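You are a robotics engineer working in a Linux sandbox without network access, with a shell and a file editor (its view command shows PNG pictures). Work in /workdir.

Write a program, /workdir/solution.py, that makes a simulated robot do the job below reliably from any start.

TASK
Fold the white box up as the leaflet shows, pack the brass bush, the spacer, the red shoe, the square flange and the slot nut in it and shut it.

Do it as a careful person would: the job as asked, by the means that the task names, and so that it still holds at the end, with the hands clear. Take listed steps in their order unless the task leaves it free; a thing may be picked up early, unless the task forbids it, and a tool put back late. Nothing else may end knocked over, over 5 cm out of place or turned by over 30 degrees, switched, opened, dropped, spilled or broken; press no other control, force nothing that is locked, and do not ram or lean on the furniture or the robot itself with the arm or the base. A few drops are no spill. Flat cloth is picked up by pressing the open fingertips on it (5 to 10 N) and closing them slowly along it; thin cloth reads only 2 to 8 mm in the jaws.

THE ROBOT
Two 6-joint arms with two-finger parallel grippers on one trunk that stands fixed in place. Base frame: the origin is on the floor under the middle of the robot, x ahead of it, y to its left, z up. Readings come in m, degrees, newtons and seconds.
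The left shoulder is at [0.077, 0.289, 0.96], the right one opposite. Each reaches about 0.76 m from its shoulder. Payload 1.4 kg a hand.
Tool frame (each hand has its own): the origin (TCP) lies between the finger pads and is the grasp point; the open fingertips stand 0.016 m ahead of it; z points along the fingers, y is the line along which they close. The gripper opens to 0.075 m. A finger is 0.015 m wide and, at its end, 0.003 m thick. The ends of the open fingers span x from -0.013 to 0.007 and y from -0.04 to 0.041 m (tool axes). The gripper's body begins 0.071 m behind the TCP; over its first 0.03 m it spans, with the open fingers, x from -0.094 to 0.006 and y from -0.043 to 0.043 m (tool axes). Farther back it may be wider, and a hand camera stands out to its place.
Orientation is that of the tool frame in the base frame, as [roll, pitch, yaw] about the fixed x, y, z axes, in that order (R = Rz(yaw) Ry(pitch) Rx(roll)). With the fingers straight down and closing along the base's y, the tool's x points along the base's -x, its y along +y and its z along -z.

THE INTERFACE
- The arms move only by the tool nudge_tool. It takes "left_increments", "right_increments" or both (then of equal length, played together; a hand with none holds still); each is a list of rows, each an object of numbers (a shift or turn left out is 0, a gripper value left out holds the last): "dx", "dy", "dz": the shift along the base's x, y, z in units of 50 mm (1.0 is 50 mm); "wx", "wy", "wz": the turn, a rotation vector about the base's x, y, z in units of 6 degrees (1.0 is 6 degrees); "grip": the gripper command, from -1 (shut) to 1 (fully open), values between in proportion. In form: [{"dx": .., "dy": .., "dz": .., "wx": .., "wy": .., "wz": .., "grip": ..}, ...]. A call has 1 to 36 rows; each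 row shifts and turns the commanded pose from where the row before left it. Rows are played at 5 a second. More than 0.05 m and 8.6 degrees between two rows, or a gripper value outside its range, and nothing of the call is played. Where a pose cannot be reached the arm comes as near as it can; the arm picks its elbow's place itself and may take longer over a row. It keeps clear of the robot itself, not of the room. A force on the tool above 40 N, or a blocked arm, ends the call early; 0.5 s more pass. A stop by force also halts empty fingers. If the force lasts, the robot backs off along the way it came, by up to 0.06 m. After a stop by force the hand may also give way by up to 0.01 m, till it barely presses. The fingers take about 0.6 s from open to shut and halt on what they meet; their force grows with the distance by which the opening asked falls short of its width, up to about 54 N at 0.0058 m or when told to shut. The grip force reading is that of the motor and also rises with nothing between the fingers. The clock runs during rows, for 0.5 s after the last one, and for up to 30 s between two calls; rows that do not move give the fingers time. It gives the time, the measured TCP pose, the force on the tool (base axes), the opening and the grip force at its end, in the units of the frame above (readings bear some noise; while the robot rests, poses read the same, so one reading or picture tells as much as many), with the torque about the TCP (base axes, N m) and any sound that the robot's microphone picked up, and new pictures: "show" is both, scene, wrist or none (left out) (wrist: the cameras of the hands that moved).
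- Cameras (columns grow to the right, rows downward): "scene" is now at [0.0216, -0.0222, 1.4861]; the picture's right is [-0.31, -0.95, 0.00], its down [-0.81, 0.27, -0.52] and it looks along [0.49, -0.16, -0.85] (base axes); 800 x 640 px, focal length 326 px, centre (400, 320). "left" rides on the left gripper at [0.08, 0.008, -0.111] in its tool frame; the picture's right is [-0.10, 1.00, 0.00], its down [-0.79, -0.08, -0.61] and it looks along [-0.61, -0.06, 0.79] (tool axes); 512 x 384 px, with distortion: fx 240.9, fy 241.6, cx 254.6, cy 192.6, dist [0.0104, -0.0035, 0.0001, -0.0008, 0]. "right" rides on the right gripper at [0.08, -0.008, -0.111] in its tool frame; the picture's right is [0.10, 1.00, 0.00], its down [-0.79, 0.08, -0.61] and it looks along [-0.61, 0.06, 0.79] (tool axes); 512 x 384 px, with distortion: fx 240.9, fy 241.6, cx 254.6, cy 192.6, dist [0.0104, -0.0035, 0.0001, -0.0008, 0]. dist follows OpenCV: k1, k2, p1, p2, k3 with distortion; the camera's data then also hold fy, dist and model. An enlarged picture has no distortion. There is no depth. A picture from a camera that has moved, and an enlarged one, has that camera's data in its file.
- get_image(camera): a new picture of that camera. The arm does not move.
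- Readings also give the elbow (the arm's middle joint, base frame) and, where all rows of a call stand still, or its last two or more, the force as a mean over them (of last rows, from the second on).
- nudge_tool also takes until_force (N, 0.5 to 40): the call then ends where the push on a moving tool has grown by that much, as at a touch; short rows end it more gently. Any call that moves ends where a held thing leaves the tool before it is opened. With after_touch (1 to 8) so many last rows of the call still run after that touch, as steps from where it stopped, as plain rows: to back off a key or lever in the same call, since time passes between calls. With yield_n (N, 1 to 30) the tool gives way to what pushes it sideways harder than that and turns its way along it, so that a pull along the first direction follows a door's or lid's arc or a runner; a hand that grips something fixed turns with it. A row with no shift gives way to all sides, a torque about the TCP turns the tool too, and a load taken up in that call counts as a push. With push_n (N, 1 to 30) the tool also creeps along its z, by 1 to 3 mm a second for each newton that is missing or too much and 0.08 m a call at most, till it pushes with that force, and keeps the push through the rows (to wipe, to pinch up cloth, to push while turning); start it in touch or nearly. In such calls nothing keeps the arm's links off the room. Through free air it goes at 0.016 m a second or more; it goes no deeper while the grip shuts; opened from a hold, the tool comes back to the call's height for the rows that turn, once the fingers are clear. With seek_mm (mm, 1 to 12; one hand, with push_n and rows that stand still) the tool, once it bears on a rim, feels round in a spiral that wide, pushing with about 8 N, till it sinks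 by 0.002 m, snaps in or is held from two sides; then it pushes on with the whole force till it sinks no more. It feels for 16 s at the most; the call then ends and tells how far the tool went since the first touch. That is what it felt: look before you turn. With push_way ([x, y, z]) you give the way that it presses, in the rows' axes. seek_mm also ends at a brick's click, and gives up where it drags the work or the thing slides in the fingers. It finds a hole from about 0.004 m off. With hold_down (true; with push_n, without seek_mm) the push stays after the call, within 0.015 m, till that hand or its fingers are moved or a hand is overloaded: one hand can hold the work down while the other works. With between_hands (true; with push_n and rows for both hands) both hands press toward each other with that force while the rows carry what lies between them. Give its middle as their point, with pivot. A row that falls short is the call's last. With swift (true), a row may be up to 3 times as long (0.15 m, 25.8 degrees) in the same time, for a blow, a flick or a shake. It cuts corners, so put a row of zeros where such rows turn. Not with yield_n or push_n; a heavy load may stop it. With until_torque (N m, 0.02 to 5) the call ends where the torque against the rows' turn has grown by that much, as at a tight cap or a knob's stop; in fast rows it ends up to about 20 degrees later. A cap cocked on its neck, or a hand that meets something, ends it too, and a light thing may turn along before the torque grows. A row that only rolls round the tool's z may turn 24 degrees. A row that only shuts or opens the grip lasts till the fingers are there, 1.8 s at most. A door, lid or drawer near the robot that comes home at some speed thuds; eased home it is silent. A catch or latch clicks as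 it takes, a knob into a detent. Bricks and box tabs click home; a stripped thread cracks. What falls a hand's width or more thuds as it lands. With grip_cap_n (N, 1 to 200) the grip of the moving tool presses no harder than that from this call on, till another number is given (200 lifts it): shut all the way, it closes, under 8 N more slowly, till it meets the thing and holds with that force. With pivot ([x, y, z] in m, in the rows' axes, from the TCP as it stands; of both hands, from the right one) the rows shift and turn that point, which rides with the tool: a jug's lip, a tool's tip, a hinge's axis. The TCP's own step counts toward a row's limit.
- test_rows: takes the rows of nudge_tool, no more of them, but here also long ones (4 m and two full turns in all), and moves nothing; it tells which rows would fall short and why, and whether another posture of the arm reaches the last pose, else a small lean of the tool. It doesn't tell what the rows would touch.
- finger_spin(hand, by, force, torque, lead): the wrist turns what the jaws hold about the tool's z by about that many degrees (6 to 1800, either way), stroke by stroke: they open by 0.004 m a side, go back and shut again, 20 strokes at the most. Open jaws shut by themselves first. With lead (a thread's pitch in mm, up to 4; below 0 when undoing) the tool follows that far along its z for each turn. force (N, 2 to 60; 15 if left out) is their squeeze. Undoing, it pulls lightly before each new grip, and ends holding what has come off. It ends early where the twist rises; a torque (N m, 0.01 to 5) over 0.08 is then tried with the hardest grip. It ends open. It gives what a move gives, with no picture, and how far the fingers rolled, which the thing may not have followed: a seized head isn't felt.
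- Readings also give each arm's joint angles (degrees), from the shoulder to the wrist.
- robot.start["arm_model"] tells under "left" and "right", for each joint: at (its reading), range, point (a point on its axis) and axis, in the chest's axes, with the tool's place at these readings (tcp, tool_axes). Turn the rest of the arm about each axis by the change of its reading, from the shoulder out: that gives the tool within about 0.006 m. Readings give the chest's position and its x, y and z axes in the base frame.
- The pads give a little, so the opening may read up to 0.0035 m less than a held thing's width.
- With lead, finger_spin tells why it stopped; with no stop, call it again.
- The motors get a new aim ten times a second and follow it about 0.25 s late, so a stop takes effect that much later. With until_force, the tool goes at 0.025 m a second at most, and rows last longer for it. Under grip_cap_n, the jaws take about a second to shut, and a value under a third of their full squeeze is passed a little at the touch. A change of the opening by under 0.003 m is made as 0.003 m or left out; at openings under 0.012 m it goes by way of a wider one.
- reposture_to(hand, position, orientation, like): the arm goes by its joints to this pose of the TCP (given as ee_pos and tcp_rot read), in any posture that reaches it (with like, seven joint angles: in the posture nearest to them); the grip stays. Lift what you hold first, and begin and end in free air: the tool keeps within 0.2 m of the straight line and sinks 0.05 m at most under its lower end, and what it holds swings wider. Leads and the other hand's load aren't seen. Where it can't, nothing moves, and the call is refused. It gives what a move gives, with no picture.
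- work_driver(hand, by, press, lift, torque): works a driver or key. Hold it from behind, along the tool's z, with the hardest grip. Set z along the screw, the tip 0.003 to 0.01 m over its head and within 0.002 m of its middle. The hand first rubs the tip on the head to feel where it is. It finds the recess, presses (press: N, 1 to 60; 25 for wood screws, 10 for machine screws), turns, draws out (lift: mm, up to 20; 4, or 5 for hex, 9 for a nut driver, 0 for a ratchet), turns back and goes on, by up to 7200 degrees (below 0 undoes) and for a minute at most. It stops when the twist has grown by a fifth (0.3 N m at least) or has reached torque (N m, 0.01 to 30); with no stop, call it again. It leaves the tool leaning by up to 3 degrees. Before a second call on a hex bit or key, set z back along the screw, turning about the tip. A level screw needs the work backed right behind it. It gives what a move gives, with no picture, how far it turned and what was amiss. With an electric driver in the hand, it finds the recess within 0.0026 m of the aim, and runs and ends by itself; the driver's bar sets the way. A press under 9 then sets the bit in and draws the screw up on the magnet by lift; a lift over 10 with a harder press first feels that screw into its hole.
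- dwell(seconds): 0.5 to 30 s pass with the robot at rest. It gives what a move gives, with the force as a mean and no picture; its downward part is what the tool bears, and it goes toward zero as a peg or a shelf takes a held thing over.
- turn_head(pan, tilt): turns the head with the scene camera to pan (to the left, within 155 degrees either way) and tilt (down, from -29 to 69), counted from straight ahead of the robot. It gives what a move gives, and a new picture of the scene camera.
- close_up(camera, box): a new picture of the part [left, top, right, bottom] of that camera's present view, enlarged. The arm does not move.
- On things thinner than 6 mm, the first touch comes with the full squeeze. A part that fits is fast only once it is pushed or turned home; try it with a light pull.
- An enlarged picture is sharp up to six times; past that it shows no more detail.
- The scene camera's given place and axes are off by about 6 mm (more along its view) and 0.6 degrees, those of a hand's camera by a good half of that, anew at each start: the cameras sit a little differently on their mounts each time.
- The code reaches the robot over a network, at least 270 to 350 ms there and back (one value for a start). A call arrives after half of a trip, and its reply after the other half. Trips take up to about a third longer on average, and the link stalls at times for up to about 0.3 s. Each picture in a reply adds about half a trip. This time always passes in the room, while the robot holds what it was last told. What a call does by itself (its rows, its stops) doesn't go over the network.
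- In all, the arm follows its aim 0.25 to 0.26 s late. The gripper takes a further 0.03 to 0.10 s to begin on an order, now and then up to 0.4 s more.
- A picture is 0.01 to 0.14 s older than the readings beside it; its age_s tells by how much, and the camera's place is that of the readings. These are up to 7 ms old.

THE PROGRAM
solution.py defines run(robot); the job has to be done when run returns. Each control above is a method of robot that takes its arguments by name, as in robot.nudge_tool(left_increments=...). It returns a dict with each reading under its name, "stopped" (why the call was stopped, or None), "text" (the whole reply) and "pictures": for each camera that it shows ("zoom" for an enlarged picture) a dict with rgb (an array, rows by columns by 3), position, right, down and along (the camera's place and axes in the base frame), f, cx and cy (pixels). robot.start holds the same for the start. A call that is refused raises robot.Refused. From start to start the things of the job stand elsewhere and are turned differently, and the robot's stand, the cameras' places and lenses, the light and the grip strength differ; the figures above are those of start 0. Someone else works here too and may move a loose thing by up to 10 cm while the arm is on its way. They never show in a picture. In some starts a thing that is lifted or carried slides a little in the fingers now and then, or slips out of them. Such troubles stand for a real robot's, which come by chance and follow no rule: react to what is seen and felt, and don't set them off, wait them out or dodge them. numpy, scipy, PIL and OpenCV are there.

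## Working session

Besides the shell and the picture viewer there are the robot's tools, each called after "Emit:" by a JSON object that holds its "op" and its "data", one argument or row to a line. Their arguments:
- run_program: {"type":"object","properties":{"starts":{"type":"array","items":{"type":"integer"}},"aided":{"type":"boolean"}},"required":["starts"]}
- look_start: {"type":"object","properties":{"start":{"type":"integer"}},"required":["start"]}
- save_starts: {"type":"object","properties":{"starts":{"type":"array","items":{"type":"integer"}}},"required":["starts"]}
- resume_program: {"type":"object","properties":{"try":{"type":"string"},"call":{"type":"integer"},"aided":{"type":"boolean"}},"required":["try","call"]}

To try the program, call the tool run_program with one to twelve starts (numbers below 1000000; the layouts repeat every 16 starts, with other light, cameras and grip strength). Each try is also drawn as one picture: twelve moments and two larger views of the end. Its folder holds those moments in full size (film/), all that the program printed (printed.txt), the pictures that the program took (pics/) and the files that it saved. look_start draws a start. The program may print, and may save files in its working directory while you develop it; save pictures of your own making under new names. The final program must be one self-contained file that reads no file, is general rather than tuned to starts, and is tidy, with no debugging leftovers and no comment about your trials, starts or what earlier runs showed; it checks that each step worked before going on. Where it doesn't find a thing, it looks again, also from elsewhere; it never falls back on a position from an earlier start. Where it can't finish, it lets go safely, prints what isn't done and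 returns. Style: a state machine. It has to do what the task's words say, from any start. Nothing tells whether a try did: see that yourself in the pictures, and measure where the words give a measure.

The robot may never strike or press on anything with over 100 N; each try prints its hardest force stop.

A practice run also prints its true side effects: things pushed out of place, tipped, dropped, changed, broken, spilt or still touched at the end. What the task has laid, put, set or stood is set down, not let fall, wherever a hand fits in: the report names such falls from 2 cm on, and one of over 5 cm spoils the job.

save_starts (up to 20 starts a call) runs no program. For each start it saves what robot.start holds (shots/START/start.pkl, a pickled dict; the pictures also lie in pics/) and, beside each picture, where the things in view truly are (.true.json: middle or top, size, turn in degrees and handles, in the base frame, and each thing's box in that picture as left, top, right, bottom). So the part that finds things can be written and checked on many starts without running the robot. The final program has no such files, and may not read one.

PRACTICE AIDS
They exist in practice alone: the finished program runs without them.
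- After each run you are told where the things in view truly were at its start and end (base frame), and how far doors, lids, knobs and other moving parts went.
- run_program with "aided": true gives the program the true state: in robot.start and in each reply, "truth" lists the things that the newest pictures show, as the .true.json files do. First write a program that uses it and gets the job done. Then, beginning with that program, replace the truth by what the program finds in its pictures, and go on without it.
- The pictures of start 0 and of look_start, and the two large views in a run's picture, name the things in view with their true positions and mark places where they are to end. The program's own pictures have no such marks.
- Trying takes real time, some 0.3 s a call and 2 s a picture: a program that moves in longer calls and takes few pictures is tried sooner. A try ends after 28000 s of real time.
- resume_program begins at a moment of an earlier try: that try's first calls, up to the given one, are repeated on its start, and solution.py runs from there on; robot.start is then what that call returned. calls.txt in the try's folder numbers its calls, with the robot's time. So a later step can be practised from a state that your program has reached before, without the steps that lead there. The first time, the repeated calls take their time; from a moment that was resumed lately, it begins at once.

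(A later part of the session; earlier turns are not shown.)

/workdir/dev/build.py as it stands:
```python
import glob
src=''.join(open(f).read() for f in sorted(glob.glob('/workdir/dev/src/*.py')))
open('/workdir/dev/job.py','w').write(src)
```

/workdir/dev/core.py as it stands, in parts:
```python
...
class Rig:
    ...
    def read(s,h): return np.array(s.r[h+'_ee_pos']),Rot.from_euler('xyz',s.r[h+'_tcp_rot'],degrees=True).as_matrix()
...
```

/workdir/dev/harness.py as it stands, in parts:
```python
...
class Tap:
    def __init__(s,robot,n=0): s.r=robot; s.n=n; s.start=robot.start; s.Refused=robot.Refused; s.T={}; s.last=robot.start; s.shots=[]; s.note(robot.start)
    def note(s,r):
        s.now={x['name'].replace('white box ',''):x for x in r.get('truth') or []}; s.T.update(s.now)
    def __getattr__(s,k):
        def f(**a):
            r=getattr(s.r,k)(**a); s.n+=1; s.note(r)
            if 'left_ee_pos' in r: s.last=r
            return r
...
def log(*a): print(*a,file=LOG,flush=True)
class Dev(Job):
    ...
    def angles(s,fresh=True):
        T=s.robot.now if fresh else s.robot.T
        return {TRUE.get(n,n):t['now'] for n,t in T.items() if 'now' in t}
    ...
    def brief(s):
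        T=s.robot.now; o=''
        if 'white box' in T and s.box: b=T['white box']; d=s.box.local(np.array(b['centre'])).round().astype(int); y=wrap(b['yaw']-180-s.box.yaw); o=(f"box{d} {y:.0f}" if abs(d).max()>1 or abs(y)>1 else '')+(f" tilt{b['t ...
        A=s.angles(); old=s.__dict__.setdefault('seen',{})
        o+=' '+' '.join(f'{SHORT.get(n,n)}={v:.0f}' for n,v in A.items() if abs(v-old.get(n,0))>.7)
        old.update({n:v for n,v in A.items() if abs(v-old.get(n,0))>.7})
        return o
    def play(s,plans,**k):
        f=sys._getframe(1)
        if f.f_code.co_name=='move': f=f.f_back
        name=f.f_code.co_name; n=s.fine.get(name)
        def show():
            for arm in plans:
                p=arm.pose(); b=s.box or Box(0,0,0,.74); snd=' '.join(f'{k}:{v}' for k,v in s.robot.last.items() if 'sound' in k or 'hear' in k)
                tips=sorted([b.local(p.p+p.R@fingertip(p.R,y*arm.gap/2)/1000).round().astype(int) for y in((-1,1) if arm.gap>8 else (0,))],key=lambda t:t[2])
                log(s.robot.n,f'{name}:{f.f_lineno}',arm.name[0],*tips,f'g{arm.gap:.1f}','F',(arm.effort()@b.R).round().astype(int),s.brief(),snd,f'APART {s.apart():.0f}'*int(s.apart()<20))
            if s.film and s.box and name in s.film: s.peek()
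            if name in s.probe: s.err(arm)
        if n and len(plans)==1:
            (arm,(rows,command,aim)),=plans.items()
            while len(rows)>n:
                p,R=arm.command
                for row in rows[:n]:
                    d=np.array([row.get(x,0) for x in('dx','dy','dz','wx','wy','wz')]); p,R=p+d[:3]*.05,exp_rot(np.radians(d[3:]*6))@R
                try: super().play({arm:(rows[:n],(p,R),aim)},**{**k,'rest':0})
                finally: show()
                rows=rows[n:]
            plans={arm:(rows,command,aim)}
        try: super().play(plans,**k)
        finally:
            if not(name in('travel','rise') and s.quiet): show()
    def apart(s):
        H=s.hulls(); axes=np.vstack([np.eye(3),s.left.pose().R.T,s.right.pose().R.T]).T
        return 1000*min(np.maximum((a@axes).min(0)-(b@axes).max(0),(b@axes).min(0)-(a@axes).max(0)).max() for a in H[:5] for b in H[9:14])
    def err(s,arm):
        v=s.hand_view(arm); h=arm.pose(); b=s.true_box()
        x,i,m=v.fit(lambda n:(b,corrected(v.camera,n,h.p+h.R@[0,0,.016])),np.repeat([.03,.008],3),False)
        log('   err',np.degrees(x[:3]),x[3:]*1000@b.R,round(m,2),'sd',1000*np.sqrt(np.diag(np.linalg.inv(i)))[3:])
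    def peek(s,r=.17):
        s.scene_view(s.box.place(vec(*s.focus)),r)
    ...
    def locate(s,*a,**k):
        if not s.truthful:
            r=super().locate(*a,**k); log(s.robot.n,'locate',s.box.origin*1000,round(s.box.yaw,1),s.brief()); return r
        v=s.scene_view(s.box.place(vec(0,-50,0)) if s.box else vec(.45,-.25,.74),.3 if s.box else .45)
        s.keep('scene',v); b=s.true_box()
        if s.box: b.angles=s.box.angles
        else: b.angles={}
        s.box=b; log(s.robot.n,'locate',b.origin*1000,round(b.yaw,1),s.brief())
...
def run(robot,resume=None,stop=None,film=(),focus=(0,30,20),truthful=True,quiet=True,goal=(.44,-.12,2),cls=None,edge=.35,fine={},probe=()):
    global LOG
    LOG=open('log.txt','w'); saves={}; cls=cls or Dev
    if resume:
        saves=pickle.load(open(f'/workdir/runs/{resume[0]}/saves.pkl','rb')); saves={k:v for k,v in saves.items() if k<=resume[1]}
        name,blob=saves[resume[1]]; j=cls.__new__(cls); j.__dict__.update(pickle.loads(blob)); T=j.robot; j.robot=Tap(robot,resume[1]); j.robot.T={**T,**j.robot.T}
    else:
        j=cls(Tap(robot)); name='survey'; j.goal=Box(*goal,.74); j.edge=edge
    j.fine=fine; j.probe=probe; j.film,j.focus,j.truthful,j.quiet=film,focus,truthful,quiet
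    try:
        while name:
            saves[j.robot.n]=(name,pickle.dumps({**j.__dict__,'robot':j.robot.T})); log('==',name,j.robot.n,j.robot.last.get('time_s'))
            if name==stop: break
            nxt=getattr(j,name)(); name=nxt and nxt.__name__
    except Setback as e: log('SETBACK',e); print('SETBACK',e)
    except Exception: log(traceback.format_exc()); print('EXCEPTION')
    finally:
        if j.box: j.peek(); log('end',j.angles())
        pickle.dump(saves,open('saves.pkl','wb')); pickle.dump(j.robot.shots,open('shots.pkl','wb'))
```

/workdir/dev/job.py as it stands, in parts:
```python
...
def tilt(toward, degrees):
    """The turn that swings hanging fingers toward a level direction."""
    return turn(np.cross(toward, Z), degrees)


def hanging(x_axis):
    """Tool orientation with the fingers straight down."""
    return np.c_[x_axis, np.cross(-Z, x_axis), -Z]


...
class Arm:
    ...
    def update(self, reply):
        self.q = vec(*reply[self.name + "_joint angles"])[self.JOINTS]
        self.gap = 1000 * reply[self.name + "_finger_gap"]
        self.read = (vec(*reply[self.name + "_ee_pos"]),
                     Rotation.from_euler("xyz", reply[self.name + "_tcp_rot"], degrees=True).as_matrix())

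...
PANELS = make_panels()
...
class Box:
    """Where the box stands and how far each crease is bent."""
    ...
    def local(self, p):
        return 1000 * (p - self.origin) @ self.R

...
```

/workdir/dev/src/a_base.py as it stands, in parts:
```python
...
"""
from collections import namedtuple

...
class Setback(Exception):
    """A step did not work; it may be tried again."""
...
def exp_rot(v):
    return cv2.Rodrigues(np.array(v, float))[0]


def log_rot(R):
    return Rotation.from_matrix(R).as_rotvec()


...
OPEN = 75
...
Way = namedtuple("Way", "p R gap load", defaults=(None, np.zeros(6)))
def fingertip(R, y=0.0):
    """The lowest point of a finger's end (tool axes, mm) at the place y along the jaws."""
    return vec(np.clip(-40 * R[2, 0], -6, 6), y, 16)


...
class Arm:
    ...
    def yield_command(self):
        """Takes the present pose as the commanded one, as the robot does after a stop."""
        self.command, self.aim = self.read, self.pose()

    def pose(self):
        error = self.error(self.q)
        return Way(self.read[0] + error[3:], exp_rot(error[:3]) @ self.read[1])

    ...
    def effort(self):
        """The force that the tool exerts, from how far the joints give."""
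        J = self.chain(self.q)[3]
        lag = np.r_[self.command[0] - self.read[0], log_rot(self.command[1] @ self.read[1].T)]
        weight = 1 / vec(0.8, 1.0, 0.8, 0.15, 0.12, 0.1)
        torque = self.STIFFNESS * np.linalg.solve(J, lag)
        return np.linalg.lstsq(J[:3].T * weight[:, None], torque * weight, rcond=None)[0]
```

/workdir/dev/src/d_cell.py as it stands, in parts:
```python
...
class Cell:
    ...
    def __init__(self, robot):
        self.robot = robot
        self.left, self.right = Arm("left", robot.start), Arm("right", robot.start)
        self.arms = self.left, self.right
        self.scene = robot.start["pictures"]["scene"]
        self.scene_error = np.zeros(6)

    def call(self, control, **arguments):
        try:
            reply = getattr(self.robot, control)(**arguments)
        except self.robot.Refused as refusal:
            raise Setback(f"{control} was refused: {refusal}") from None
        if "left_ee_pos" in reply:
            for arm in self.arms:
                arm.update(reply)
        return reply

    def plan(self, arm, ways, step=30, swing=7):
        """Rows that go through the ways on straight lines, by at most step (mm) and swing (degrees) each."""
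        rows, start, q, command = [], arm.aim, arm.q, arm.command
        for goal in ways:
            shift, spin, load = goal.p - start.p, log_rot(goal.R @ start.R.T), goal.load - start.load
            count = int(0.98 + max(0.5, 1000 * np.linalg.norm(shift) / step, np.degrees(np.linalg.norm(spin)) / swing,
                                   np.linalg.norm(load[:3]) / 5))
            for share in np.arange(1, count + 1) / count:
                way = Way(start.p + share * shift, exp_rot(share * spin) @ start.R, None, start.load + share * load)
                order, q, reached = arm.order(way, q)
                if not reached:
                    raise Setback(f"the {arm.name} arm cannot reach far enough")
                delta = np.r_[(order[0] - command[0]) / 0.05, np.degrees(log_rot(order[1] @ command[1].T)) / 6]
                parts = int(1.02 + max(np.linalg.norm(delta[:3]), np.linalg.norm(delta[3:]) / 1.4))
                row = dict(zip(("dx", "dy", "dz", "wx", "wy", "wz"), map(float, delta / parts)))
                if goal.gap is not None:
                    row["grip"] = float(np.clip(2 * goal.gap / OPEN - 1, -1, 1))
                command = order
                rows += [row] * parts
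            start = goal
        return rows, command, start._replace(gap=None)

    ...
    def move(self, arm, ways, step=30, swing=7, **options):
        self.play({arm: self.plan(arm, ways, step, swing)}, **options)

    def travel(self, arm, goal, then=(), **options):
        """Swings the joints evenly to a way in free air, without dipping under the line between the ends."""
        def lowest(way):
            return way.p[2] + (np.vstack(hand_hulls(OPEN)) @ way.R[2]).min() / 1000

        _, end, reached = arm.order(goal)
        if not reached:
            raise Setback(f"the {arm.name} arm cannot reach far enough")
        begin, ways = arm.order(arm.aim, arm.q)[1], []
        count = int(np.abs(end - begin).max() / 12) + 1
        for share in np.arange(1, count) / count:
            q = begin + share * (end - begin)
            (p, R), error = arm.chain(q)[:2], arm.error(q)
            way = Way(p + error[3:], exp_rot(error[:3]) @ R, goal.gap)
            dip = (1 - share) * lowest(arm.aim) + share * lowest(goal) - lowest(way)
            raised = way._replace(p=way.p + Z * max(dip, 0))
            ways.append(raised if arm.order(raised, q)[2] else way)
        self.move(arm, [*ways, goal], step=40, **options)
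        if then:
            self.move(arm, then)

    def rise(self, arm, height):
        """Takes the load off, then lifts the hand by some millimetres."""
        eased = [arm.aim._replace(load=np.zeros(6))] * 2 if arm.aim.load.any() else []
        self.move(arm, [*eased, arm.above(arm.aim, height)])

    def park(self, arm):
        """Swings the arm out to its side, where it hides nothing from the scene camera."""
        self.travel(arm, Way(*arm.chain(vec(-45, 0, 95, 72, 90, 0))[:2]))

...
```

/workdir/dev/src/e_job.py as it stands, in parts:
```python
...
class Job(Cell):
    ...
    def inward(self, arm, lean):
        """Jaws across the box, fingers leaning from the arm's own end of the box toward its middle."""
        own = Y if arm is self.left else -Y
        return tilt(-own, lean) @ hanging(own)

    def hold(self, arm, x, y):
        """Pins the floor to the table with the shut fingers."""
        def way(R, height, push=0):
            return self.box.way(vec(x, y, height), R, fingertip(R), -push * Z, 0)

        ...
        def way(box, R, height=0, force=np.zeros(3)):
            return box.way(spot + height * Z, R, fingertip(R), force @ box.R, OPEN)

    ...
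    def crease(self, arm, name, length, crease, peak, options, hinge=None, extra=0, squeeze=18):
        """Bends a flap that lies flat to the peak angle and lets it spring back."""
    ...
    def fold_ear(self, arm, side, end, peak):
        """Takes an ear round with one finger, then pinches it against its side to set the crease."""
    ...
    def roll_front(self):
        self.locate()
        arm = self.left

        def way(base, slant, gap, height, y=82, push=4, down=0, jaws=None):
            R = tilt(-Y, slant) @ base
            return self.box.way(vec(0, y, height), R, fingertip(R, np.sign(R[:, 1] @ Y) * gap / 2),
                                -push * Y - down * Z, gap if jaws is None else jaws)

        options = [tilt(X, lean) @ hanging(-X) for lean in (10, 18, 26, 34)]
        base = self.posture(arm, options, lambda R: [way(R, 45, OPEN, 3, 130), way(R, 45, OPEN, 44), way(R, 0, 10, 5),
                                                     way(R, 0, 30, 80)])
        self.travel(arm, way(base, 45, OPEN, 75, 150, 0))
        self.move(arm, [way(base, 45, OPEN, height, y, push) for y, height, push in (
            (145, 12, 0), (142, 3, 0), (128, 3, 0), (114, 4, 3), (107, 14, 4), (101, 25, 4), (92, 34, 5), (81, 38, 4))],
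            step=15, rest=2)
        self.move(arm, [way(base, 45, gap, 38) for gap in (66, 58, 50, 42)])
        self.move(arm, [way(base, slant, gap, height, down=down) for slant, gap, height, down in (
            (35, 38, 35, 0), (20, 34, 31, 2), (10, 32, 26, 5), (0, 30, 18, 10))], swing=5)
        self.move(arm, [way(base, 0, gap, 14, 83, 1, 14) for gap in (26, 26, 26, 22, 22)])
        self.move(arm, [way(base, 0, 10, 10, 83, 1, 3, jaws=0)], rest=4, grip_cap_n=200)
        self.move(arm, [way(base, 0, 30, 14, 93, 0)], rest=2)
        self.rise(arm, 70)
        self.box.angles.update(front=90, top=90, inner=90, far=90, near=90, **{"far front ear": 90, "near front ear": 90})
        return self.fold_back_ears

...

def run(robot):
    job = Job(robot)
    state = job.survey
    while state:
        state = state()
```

```bash
cd /workdir
python3 - <<'EOF'
p='dev/src/d_cell.py'; s=open(p).read()
s=s.replace('''        if "left_ee_pos" in reply:''','''        self.clicks += str(reply.get("heard")).count("click")
        if "left_ee_pos" in reply:''').replace('''        self.scene_error = np.zeros(6)
''','''        self.scene_error = np.zeros(6)
        self.clicks = 0
''')
open(p,'w').write(s)
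p='dev/src/e_job.py'; s=open(p).read()
a=s.index('        self.move(arm, [way(base, 0, 10, 10, 83, 1, 3, jaws=0)]'); b=s.index('def run(robot)')
s=s[:a]+'''        self.clicks = 0
        for squeeze in (25, 7):
            self.move(arm, [way(base, 0, 10, 10, 83, 1, 3, jaws=0)], rest=5, grip_cap_n=squeeze)
        self.move(arm, [way(base, 0, 20, 10, 88, 0, 0)], rest=3)
        self.move(arm, [way(base, 0, 10, 3, 83, 0, 0, jaws=0)], rest=3, grip_cap_n=10)
        self.move(arm, [way(base, 0, 10, 2, 83, 0, 20, jaws=0)])
        self.box.angles.update(front=90, top=83, inner=97, far=89, near=89, **{"far front ear": 90, "near front ear": 90})
        self.rise(self.right, 90)
        return self.fold_back_ears

    def fold_back_ears(self):
        for side in ("far", "near"):
            self.fold_ear(self.right, side, "back", 156)
        self.move(self.left, [self.left.aim._replace(gap=30, load=np.zeros(6))], rest=2, grip_cap_n=200)
        self.rise(self.left, 80)
        return self.fold_wings

    def fold_wings(self):
        self.park(self.right)
        self.locate()
        self.hold(self.left, 0, -110)
        for side in ("far", "near"):
            options = [self.inward(self.right, lean) for lean in (20, 12, 30, 38)]
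            self.crease(self.right, side + " wing", 40.1, 140, 178, options, PANELS[side + " wing"].hinge - 12 * Y, 4)
        return self.fold_tuck

    def fold_tuck(self):
        options = [tilt(X, lean) @ hanging(-X) for lean in (15, 22, 30, 8)]
        self.crease(self.right, "tuck", 39, 153, 178, options, extra=4)
        return self.raise_lid

    def raise_lid(self):
        return None


'''+s[b:]
open(p,'w').write(s)
EOF
sed -i "s/j.fine=fine;/j.__dict__.setdefault('clicks',0); j.fine=fine;/" dev/harness.py
cat > solution.py <<'EOF'
import sys; sys.path.insert(0,'/workdir/dev')
import harness
from harness import *
def run(robot): harness.run(robot,resume=('051_start12',131),stop='raise_lid',focus=(0,-150,30))
EOF
```

```text
(no output)
```

Emit:
{"op": "resume_program", "data": {
  "try": "051_start12",
  "call": 131,
  "aided": true
}}

```text
start 12: the program ran to its end; ended at 318 s after 7 calls; force stops 0; side effects: sample box is still touched; sample box front is still touched; sample box inner is still touched; picture: runs/052_start12/film.png
truly, at the start (base frame, m): white box middle [0.477, -0.137, 0.741], turned 165.0 degrees; brass bush middle [0.665, 0.299, 0.75], turned 50.0 degrees; white box inside top [0.476, -0.139, 0.743], turned 165.0 degrees; spacer middle [0.622, 0.19, 0.748], turned -124.0 degrees; red shoe middle [0.548, 0.212, 0.749], turned 56.0 degrees; square flange middle [0.462, 0.211, 0.748], turned -67.0 degrees; slot nut middle [0.403, 0.3, 0.75], turned 87.0 degrees; white box right side middle [0.369, -0.108, 0.741], turned to -0.0 degrees (shut 90.0, open 0.0); white box right front ear middle [0.397, -0.004, 0.741], turned to -0.0 degrees (shut 90.0, open 0.0); white box right back ear middle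 [0.342, -0.21, 0.741], turned to 0.0 degrees (shut 90.0, open 0.0); white box front wall middle [0.504, -0.034, 0.741], turned to -0.0 degrees (shut 90.0, open 0.0); white box back wall middle [0.449, -0.24, 0.741], turned to -0.0 degrees (shut 90.0, open 0.0); white box wall top middle [0.512, -0.007, 0.741], turned to -0.0 degrees (shut 90.0, open 0.0); white box inner wall middle [0.519, 0.019, 0.741], turned to -0.0 degrees (shut 90.0, open 0.0); white box right lid wing middle [0.325, -0.314, 0.741], turned to 0.0 degrees (shut 90.0, open 0.0); black collet nut middle [0.439, 0.459, 0.752], turned 0.0 degrees
truly, at the end (base frame, m): white box middle [0.422, -0.112, 0.741], turned 174.0 degrees; brass bush middle [0.665, 0.299, 0.75], turned 50.0 degrees; white box inside top [0.422, -0.114, 0.743], turned 174.0 degrees; white box inner wall middle [0.429, -0.048, 0.767], turned to 57.3 degrees (shut 90.0, open 0.0); white box front wall middle [0.431, -0.031, 0.766], turned to 90.5 degrees (shut 90.0, open 0.0); white box wall top middle [0.43, -0.035, 0.79], turned to 98.5 degrees (shut 90.0, open 0.0); white box back wall middle [0.41, -0.218, 0.742], turned to 0.3 degrees (shut 90.0, open 0.0); white box left front ear middle [0.487, -0.041, 0.766], turned to 90.0 degrees (shut 90.0, open 0.0); white box right front ear middle [0.374, -0.028, 0.766], turned to 90.0 degrees (shut 90.0, open 0.0); white box right back ear middle [0.309, -0.201, 0.766], turned to -35.2 degrees (shut 90.0, open 0.0); white box right side middle [0.336, -0.103, 0.766], turned to 90.7 degrees (shut 90.0, open 0.0); white box left side middle [0.507, -0.121, 0.766], turned to 90.6 degrees (shut 90.0, open 0.0); white box left back ear middle [0.513, -0.223, 0.766], turned to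 -38.0 degrees (shut 90.0, open 0.0); white box lid middle [0.399, -0.318, 0.742], turned to -0.3 degrees (shut 90.0, open 0.0); white box right lid wing middle [0.298, -0.31, 0.742], turned to -0.0 degrees (shut 90.0, open 0.0); white box left lid wing middle [0.499, -0.332, 0.742], turned to 0.0 degrees (shut 90.0, open 0.0)
truly, parts that move: white box right side turns from 90 (shut) to 0 (open) degrees: -0 at the start, -0 to 90.7 on the way, 90.7 at the end; white box right front ear turns from 90 (shut) to 0 (open) degrees: -0 at the start, -0 to 92.1 on the way, 90 at the end; white box right back ear turns from 90 (shut) to 0 (open) degrees: 0 at the start, -35.3 to 0 on the way, -35.2 at the end; white box front wall turns from 90 (shut) to 0 (open) degrees: -0 at the start, -0.2 to 90.6 on the way, 90.5 at the end; white box back wall turns from 90 (shut) to 0 (open) degrees: -0 at the start, -0 to 2.5 on the way, 0.3 at the end; white box wall top turns from 90 (shut) to 0 (open) degrees: -0 at the start, -0 to 132.6 on the way, 98.5 at the end; white box inner wall turns from 90 (shut) to 0 (open) degrees: -0 at the start, -0.3 to 57.3 on the way, 57.3 at the end; white box right lid wing turns from 90 (shut) to 0 (open) degrees: 0 at the start, 0 to 0 on the way, -0 at the end
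SETBACK a move was stopped (stopped in row 3 (left hand): the held thing left the tool; the commanded pose is now the measured one)
```

```bash
cd /workdir; cat $(ls -d runs/* | tail -1)/log.txt | tail -n +6
```

```text
137 roll_front:860 l [ 1 54 11] [ 1 79 11] g25.6 F [0 0 0]  inner=57 fF=91 nF=91  
SETBACK a move was stopped (stopped in row 3 (left hand): the held thing left the tool; the commanded pose is now the measured one)
end {'inner': 57.3, 'front': 90.5, 'top': 98.5, 'back': 0.3, 'far front ear': 90.2, 'near front ear': 90.2, 'near back ear': -35.2, 'near': 90.7, 'far': 90.6, 'far back ear': -38.0}
```

```bash
cd /workdir; python3 - <<'EOF'
p='dev/src/d_cell.py'; s=open(p).read()
a=s.index('    def plan(self'); b=s.index('    def travel(self')
s=s[:a]+'''    def plan(self, arm, ways, step, swing):
        """Commands that go through the ways on straight lines, by at most step (mm) and swing (degrees) each."""
        commands, start, q = [], arm.aim, arm.q
        for goal in ways:
            shift, spin, load = goal.p - start.p, log_rot(goal.R @ start.R.T), goal.load - start.load
            count = int(0.98 + max(0.5, 1000 * np.linalg.norm(shift) / step, np.degrees(np.linalg.norm(spin)) / swing,
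                                   np.linalg.norm(load[:3]) / 5))
            for share in np.arange(1, count + 1) / count:
                way = Way(start.p + share * shift, exp_rot(share * spin) @ start.R, None, start.load + share * load)
                order, q, reached = arm.order(way, q)
                if not reached:
                    raise Setback(f"the {arm.name} arm cannot reach far enough")
                commands.append(Way(*order, goal.gap))
            start = goal
        return commands

    def play(self, arm, commands, carrying=False, **options):
        """Sends commands as rows. Card that springs out of the jaws ends a call; the rest is then sent anew."""
        while commands:
            rows, owners, (p, R) = [], [], arm.command
            for number, command in enumerate(commands[:30]):
                delta = np.r_[(command.p - p) / 0.05, np.degrees(log_rot(command.R @ R.T)) / 6]
                parts = int(1.02 + max(np.linalg.norm(delta[:3]), np.linalg.norm(delta[3:]) / 1.4))
                if len(rows) + parts > 36:
                    break
                row = dict(zip(("dx", "dy", "dz", "wx", "wy", "wz"), map(float, delta / parts)))
                if command.gap is not None:
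                    row["grip"] = float(np.clip(2 * command.gap / OPEN - 1, -1, 1))
                rows, owners, (p, R) = rows + [row] * parts, owners + [number] * parts, command[:2]
            reply = self.call("nudge_tool", **{arm.name + "_increments": rows}, **options)
            trouble = reply["stopped"] or next((f"{key}: {reply[key]}" for key in reply if "reach" in key), None)
            if not trouble:
                arm.command, commands = (p, R), commands[owners[-1] + 1:]
                continue
            arm.yield_command()
            row = re.search(r"row (\\d+).*left the tool", trouble)
            if carrying or not row:
                raise Setback(f"a move was stopped ({trouble})")
            commands = commands[owners[int(row[1]) - 1]:]

    def move(self, arm, ways, step=30, swing=7, rest=0, **options):
        commands = self.plan(arm, ways, step, swing)
        self.play(arm, commands + commands[-1:] * rest, **options)
        arm.aim = ways[-1]._replace(gap=None)

'''+s[b:]
open(p,'w').write(s)
p='dev/src/a_base.py'; s=open(p).read()
s=s.replace('from collections import namedtuple','import re\nfrom collections import namedtuple'); open(p,'w').write(s)
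p='dev/harness.py'; s=open(p).read()
a=s.index('    def play(s,plans'); b=s.index('    def apart(s)')
s=s[:a]+'''    def play(s,arm,commands,**k):
        f=sys._getframe(1)
        if f.f_code.co_name=='move': f=f.f_back
        name=f.f_code.co_name; n=s.fine.get(name,999)
        def show():
            p=arm.pose(); b=s.box or Box(0,0,0,.74); snd=s.robot.sounds; s.robot.sounds=''
            tips=sorted([b.local(p.p+p.R@fingertip(p.R,y*arm.gap/2)/1000).round().astype(int) for y in((-1,1) if arm.gap>8 else (0,))],key=lambda t:t[2])
            log(s.robot.n,f'{name}:{f.f_lineno}',arm.name[0],*tips,f'g{arm.gap:.1f}','F',(arm.effort()@b.R).round().astype(int),s.brief(),snd,f'APART {s.apart():.0f}'*int(s.apart()<20))
            if s.film and s.box and name in s.film: s.peek()
            if name in s.probe: s.err(arm)
        for i in range(0,len(commands),n):
            try: super().play(arm,commands[i:i+n],**k)
            finally:
                if not(name in('travel','rise') and s.quiet): show()
'''+s[b:]
s=s.replace("s.shots=[]; s.note","s.shots=[]; s.sounds=''; s.note").replace("s.n+=1; s.note(r)","s.n+=1; s.note(r); s.sounds+=str(r.get('heard') or '')+(' STOP:'+r['stopped'][11:70] if r.get('stopped') else '')")
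open(p,'w').write(s)
EOF
```

```text
(no output)
```

Emit:
{"op": "resume_program", "data": {
  "try": "051_start12",
  "call": 131,
  "aided": true
}}

```text
start 12: the program ran to its end; ended at 395 s after 37 calls; force stops 0; side effects: sample box is still touched; sample box front is still touched; sample box inner is still touched; picture: runs/053_start12/film.png
truly, at the start (base frame, m): white box middle [0.477, -0.137, 0.741], turned 165.0 degrees; brass bush middle [0.665, 0.299, 0.75], turned 50.0 degrees; white box inside top [0.476, -0.139, 0.743], turned 165.0 degrees; spacer middle [0.622, 0.19, 0.748], turned -124.0 degrees; red shoe middle [0.548, 0.212, 0.749], turned 56.0 degrees; square flange middle [0.462, 0.211, 0.748], turned -67.0 degrees; slot nut middle [0.403, 0.3, 0.75], turned 87.0 degrees; white box right side middle [0.369, -0.108, 0.741], turned to -0.0 degrees (shut 90.0, open 0.0); white box right front ear middle [0.397, -0.004, 0.741], turned to -0.0 degrees (shut 90.0, open 0.0); white box right back ear middle [0.342, -0.21, 0.741], turned to 0.0 degrees (shut 90.0, open 0.0); white box front wall middle [0.504, -0.034, 0.741], turned to -0.0 degrees (shut 90.0, open 0.0); white box back wall middle [0.449, -0.24, 0.741], turned to -0.0 degrees (shut 90.0, open 0.0); white box wall top middle [0.512, -0.007, 0.741], turned to -0.0 degrees (shut 90.0, open 0.0); white box inner wall middle [0.519, 0.019, 0.741], turned to -0.0 degrees (shut 90.0, open 0.0); white box right lid wing middle [0.325, -0.314, 0.741], turned to 0.0 degrees (shut 90.0, open 0.0); black collet nut middle [0.439, 0.459, 0.752], turned 0.0 degrees
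truly, at the end (base frame, m): white box middle [0.346, -0.195, 0.741], turned 88.0 degrees; brass bush middle [0.665, 0.299, 0.75], turned 50.0 degrees; white box inside top [0.345, -0.194, 0.743], turned 88.0 degrees; spacer middle [0.622, 0.19, 0.748], turned -124.0 degrees; red shoe middle [0.548, 0.212, 0.749], turned 56.0 degrees; square flange middle [0.462, 0.211, 0.748], turned -67.0 degrees; slot nut middle [0.403, 0.3, 0.75], turned 87.0 degrees; white box inner wall middle [0.417, -0.197, 0.768], turned to 91.3 degrees (shut 90.0, open 0.0); white box front wall middle [0.428, -0.198, 0.766], turned to 88.8 degrees (shut 90.0, open 0.0); white box wall top middle [0.425, -0.198, 0.791], turned to 77.5 degrees (shut 90.0, open 0.0); white box right front ear middle [0.427, -0.14, 0.767], turned to 89.5 degrees (shut 90.0, open 0.0); white box left front ear middle [0.422, -0.255, 0.766], turned to 89.5 degrees (shut 90.0, open 0.0); white box right side middle [0.35, -0.107, 0.766], turned to 88.5 degrees (shut 90.0, open 0.0); white box left side middle [0.343, -0.281, 0.766], turned to 89.4 degrees (shut 90.0, open 0.0); white box back wall middle [0.24, -0.19, 0.74], turned to -2.8 degrees (shut 90.0, open 0.0); white box right back ear middle [0.245, -0.1, 0.766], turned to -6.0 degrees (shut 90.0, open 0.0)
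truly, parts that move: white box right side turns from 90 (shut) to 0 (open) degrees: -0 at the start, -0 to 91.6 on the way, 88.5 at the end; white box right front ear turns from 90 (shut) to 0 (open) degrees: -0 at the start, -0 to 93.4 on the way, 89.5 at the end; white box right back ear turns from 90 (shut) to 0 (open) degrees: 0 at the start, -35.2 to 0 on the way, -6 at the end; white box front wall turns from 90 (shut) to 0 (open) degrees: -0 at the start, -0 to 90.6 on the way, 88.8 at the end; white box back wall turns from 90 (shut) to 0 (open) degrees: -0 at the start, -8.8 to 0.5 on the way, -2.8 at the end; white box wall top turns from 90 (shut) to 0 (open) degrees: -0 at the start, -0 to 98.6 on the way, 77.5 at the end; white box inner wall turns from 90 (shut) to 0 (open) degrees: -0 at the start, -0 to 91.3 on the way, 91.3 at the end; white box right lid wing turns from 90 (shut) to 0 (open) degrees: 0 at the start, 0 to 0 on the way, -0 at the end
SETBACK the finger missed the flap's edge
```

```bash
cd /workdir; cat $(ls -d runs/* | tail -1)/log.txt | tail -n +6
```

```text
138 roll_front:867 l [ 1 56  9] [ 1 81  9] g24.4 F [ 0  0 -9]  inner=60 top=98 fF=90 nF=90  STOP:row 2 (left hand): the held thing left the tool; the comman 
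139 roll_front:870 l [ 2 59 10] [ 2 81 10] g22.0 F [ 0  1 -3]  inner=68 front=89 top=92  
140 roll_front:870 l [ 2 59 10] [ 2 81 10] g22.0 F [ 0  1 -4]    
141 roll_front:871 l [ 2 82 10] [ 2 60 11] g22.0 F [0 2 0]    
142 roll_front:872 l [ 2 60  9] [ 2 82  9] g22.0 F [ 0  1 -7]    
143 roll_front:873 l [ 1 83  3] [ 1 60  4] g23.2 F [  0   1 -21]    
== fold_back_ears 144 331.0
146 fold_ear:758 r [150 -27  26] [ 81 -29  33] g69.6 F [ -5  -6 -10] box[-8  5  1] -4 inner=71 top=91 far=92 fB=-9  
147 fold_ear:761 r [103 -15  33] [ 83 -15  36] g20.4 F [ -3 -10  -7] box[-8  5  1] -4   
148 fold_ear:762 r [143 -59  31] [ 74 -61  38] g70.0 F [ -5 -11 -11] box[-11   3   1] -6 inner=72 top=90  
150 fold_ear:766 r [124 -11  62] [ 55 -12  72] g70.0 F [ -3 -11  -9] box[-11   3   1] -6 inner=73  
153 fold_ear:758 r [-141  -37   14] [-72 -38  19] g69.2 F [  7   1 -15] box[18 13  1] 5 inner=74 top=88 near=92 nB=-6 far=90  
154 fold_ear:761 r [-90 -22  29] [-70 -22  32] g20.0 F [  5  -2 -15] box[18 13  1] 5   
155 fold_ear:762 r [-123  -61   26] [-53 -59  36] g70.0 F [  0 -21   1] box[27  6  1] 9   
157 fold_ear:766 r [-98 -16  60] [-29 -14  74] g70.4 F [  1 -10  -9] box[27  6  1] 9 near=89  
159 fold_back_ears:881 l [ 4 63  2] [ 3 93  2] g29.6 F [-1  0  1] box[ 9 13  1] 5 inner=64 top=93  
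== fold_wings 160 369.9
162 locate [424. -95. 740.] -3.3 box[ 0  0 64] 0 tilt12 inner=62
164 hold:621 l [   5 -101  -17] [ -13 -101  -16] g18.4 F [  0   2 -24] box[ -72 -103    1] -89 inner=91 top=78 near=88 back=-3  
166 prise:681 r [ 151 -199    9] [  92 -202    9] g58.4 F [  1  -4 -39] box[ -72 -103    1] -89   
167 prise:683 r [ 138 -200    8] [  98 -202    8] g40.0 F [  1  -4 -38] box[ -72 -104    1] -89   
SETBACK the finger missed the flap's edge
end {'inner': 91.3, 'front': 88.8, 'top': 77.5, 'near front ear': 89.5, 'far front ear': 89.5, 'near': 88.5, 'far': 89.4, 'back': -2.8, 'near back ear': -6.0, 'far back ear': -9.7}
```

```bash
cd /workdir && ls dev dev/src && wc -l dev/src/* dev/*.py
```

```text
dev:
__pycache__
build.py
core.py
fake.py
harness.py
job.py
kin.py
sheet.py
src
th7.pkl
vis.py

dev/src:
a_base.py
b_box.py
c_vision.py
d_cell.py
e_job.py
   209 dev/src/a_base.py
   119 dev/src/b_box.py
   121 dev/src/c_vision.py
   132 dev/src/d_cell.py
   326 dev/src/e_job.py
     3 dev/build.py
   121 dev/core.py
    32 dev/fake.py
    94 dev/harness.py
   907 dev/job.py
    59 dev/kin.py
    14 dev/sheet.py
   108 dev/vis.py
  2245 total
```

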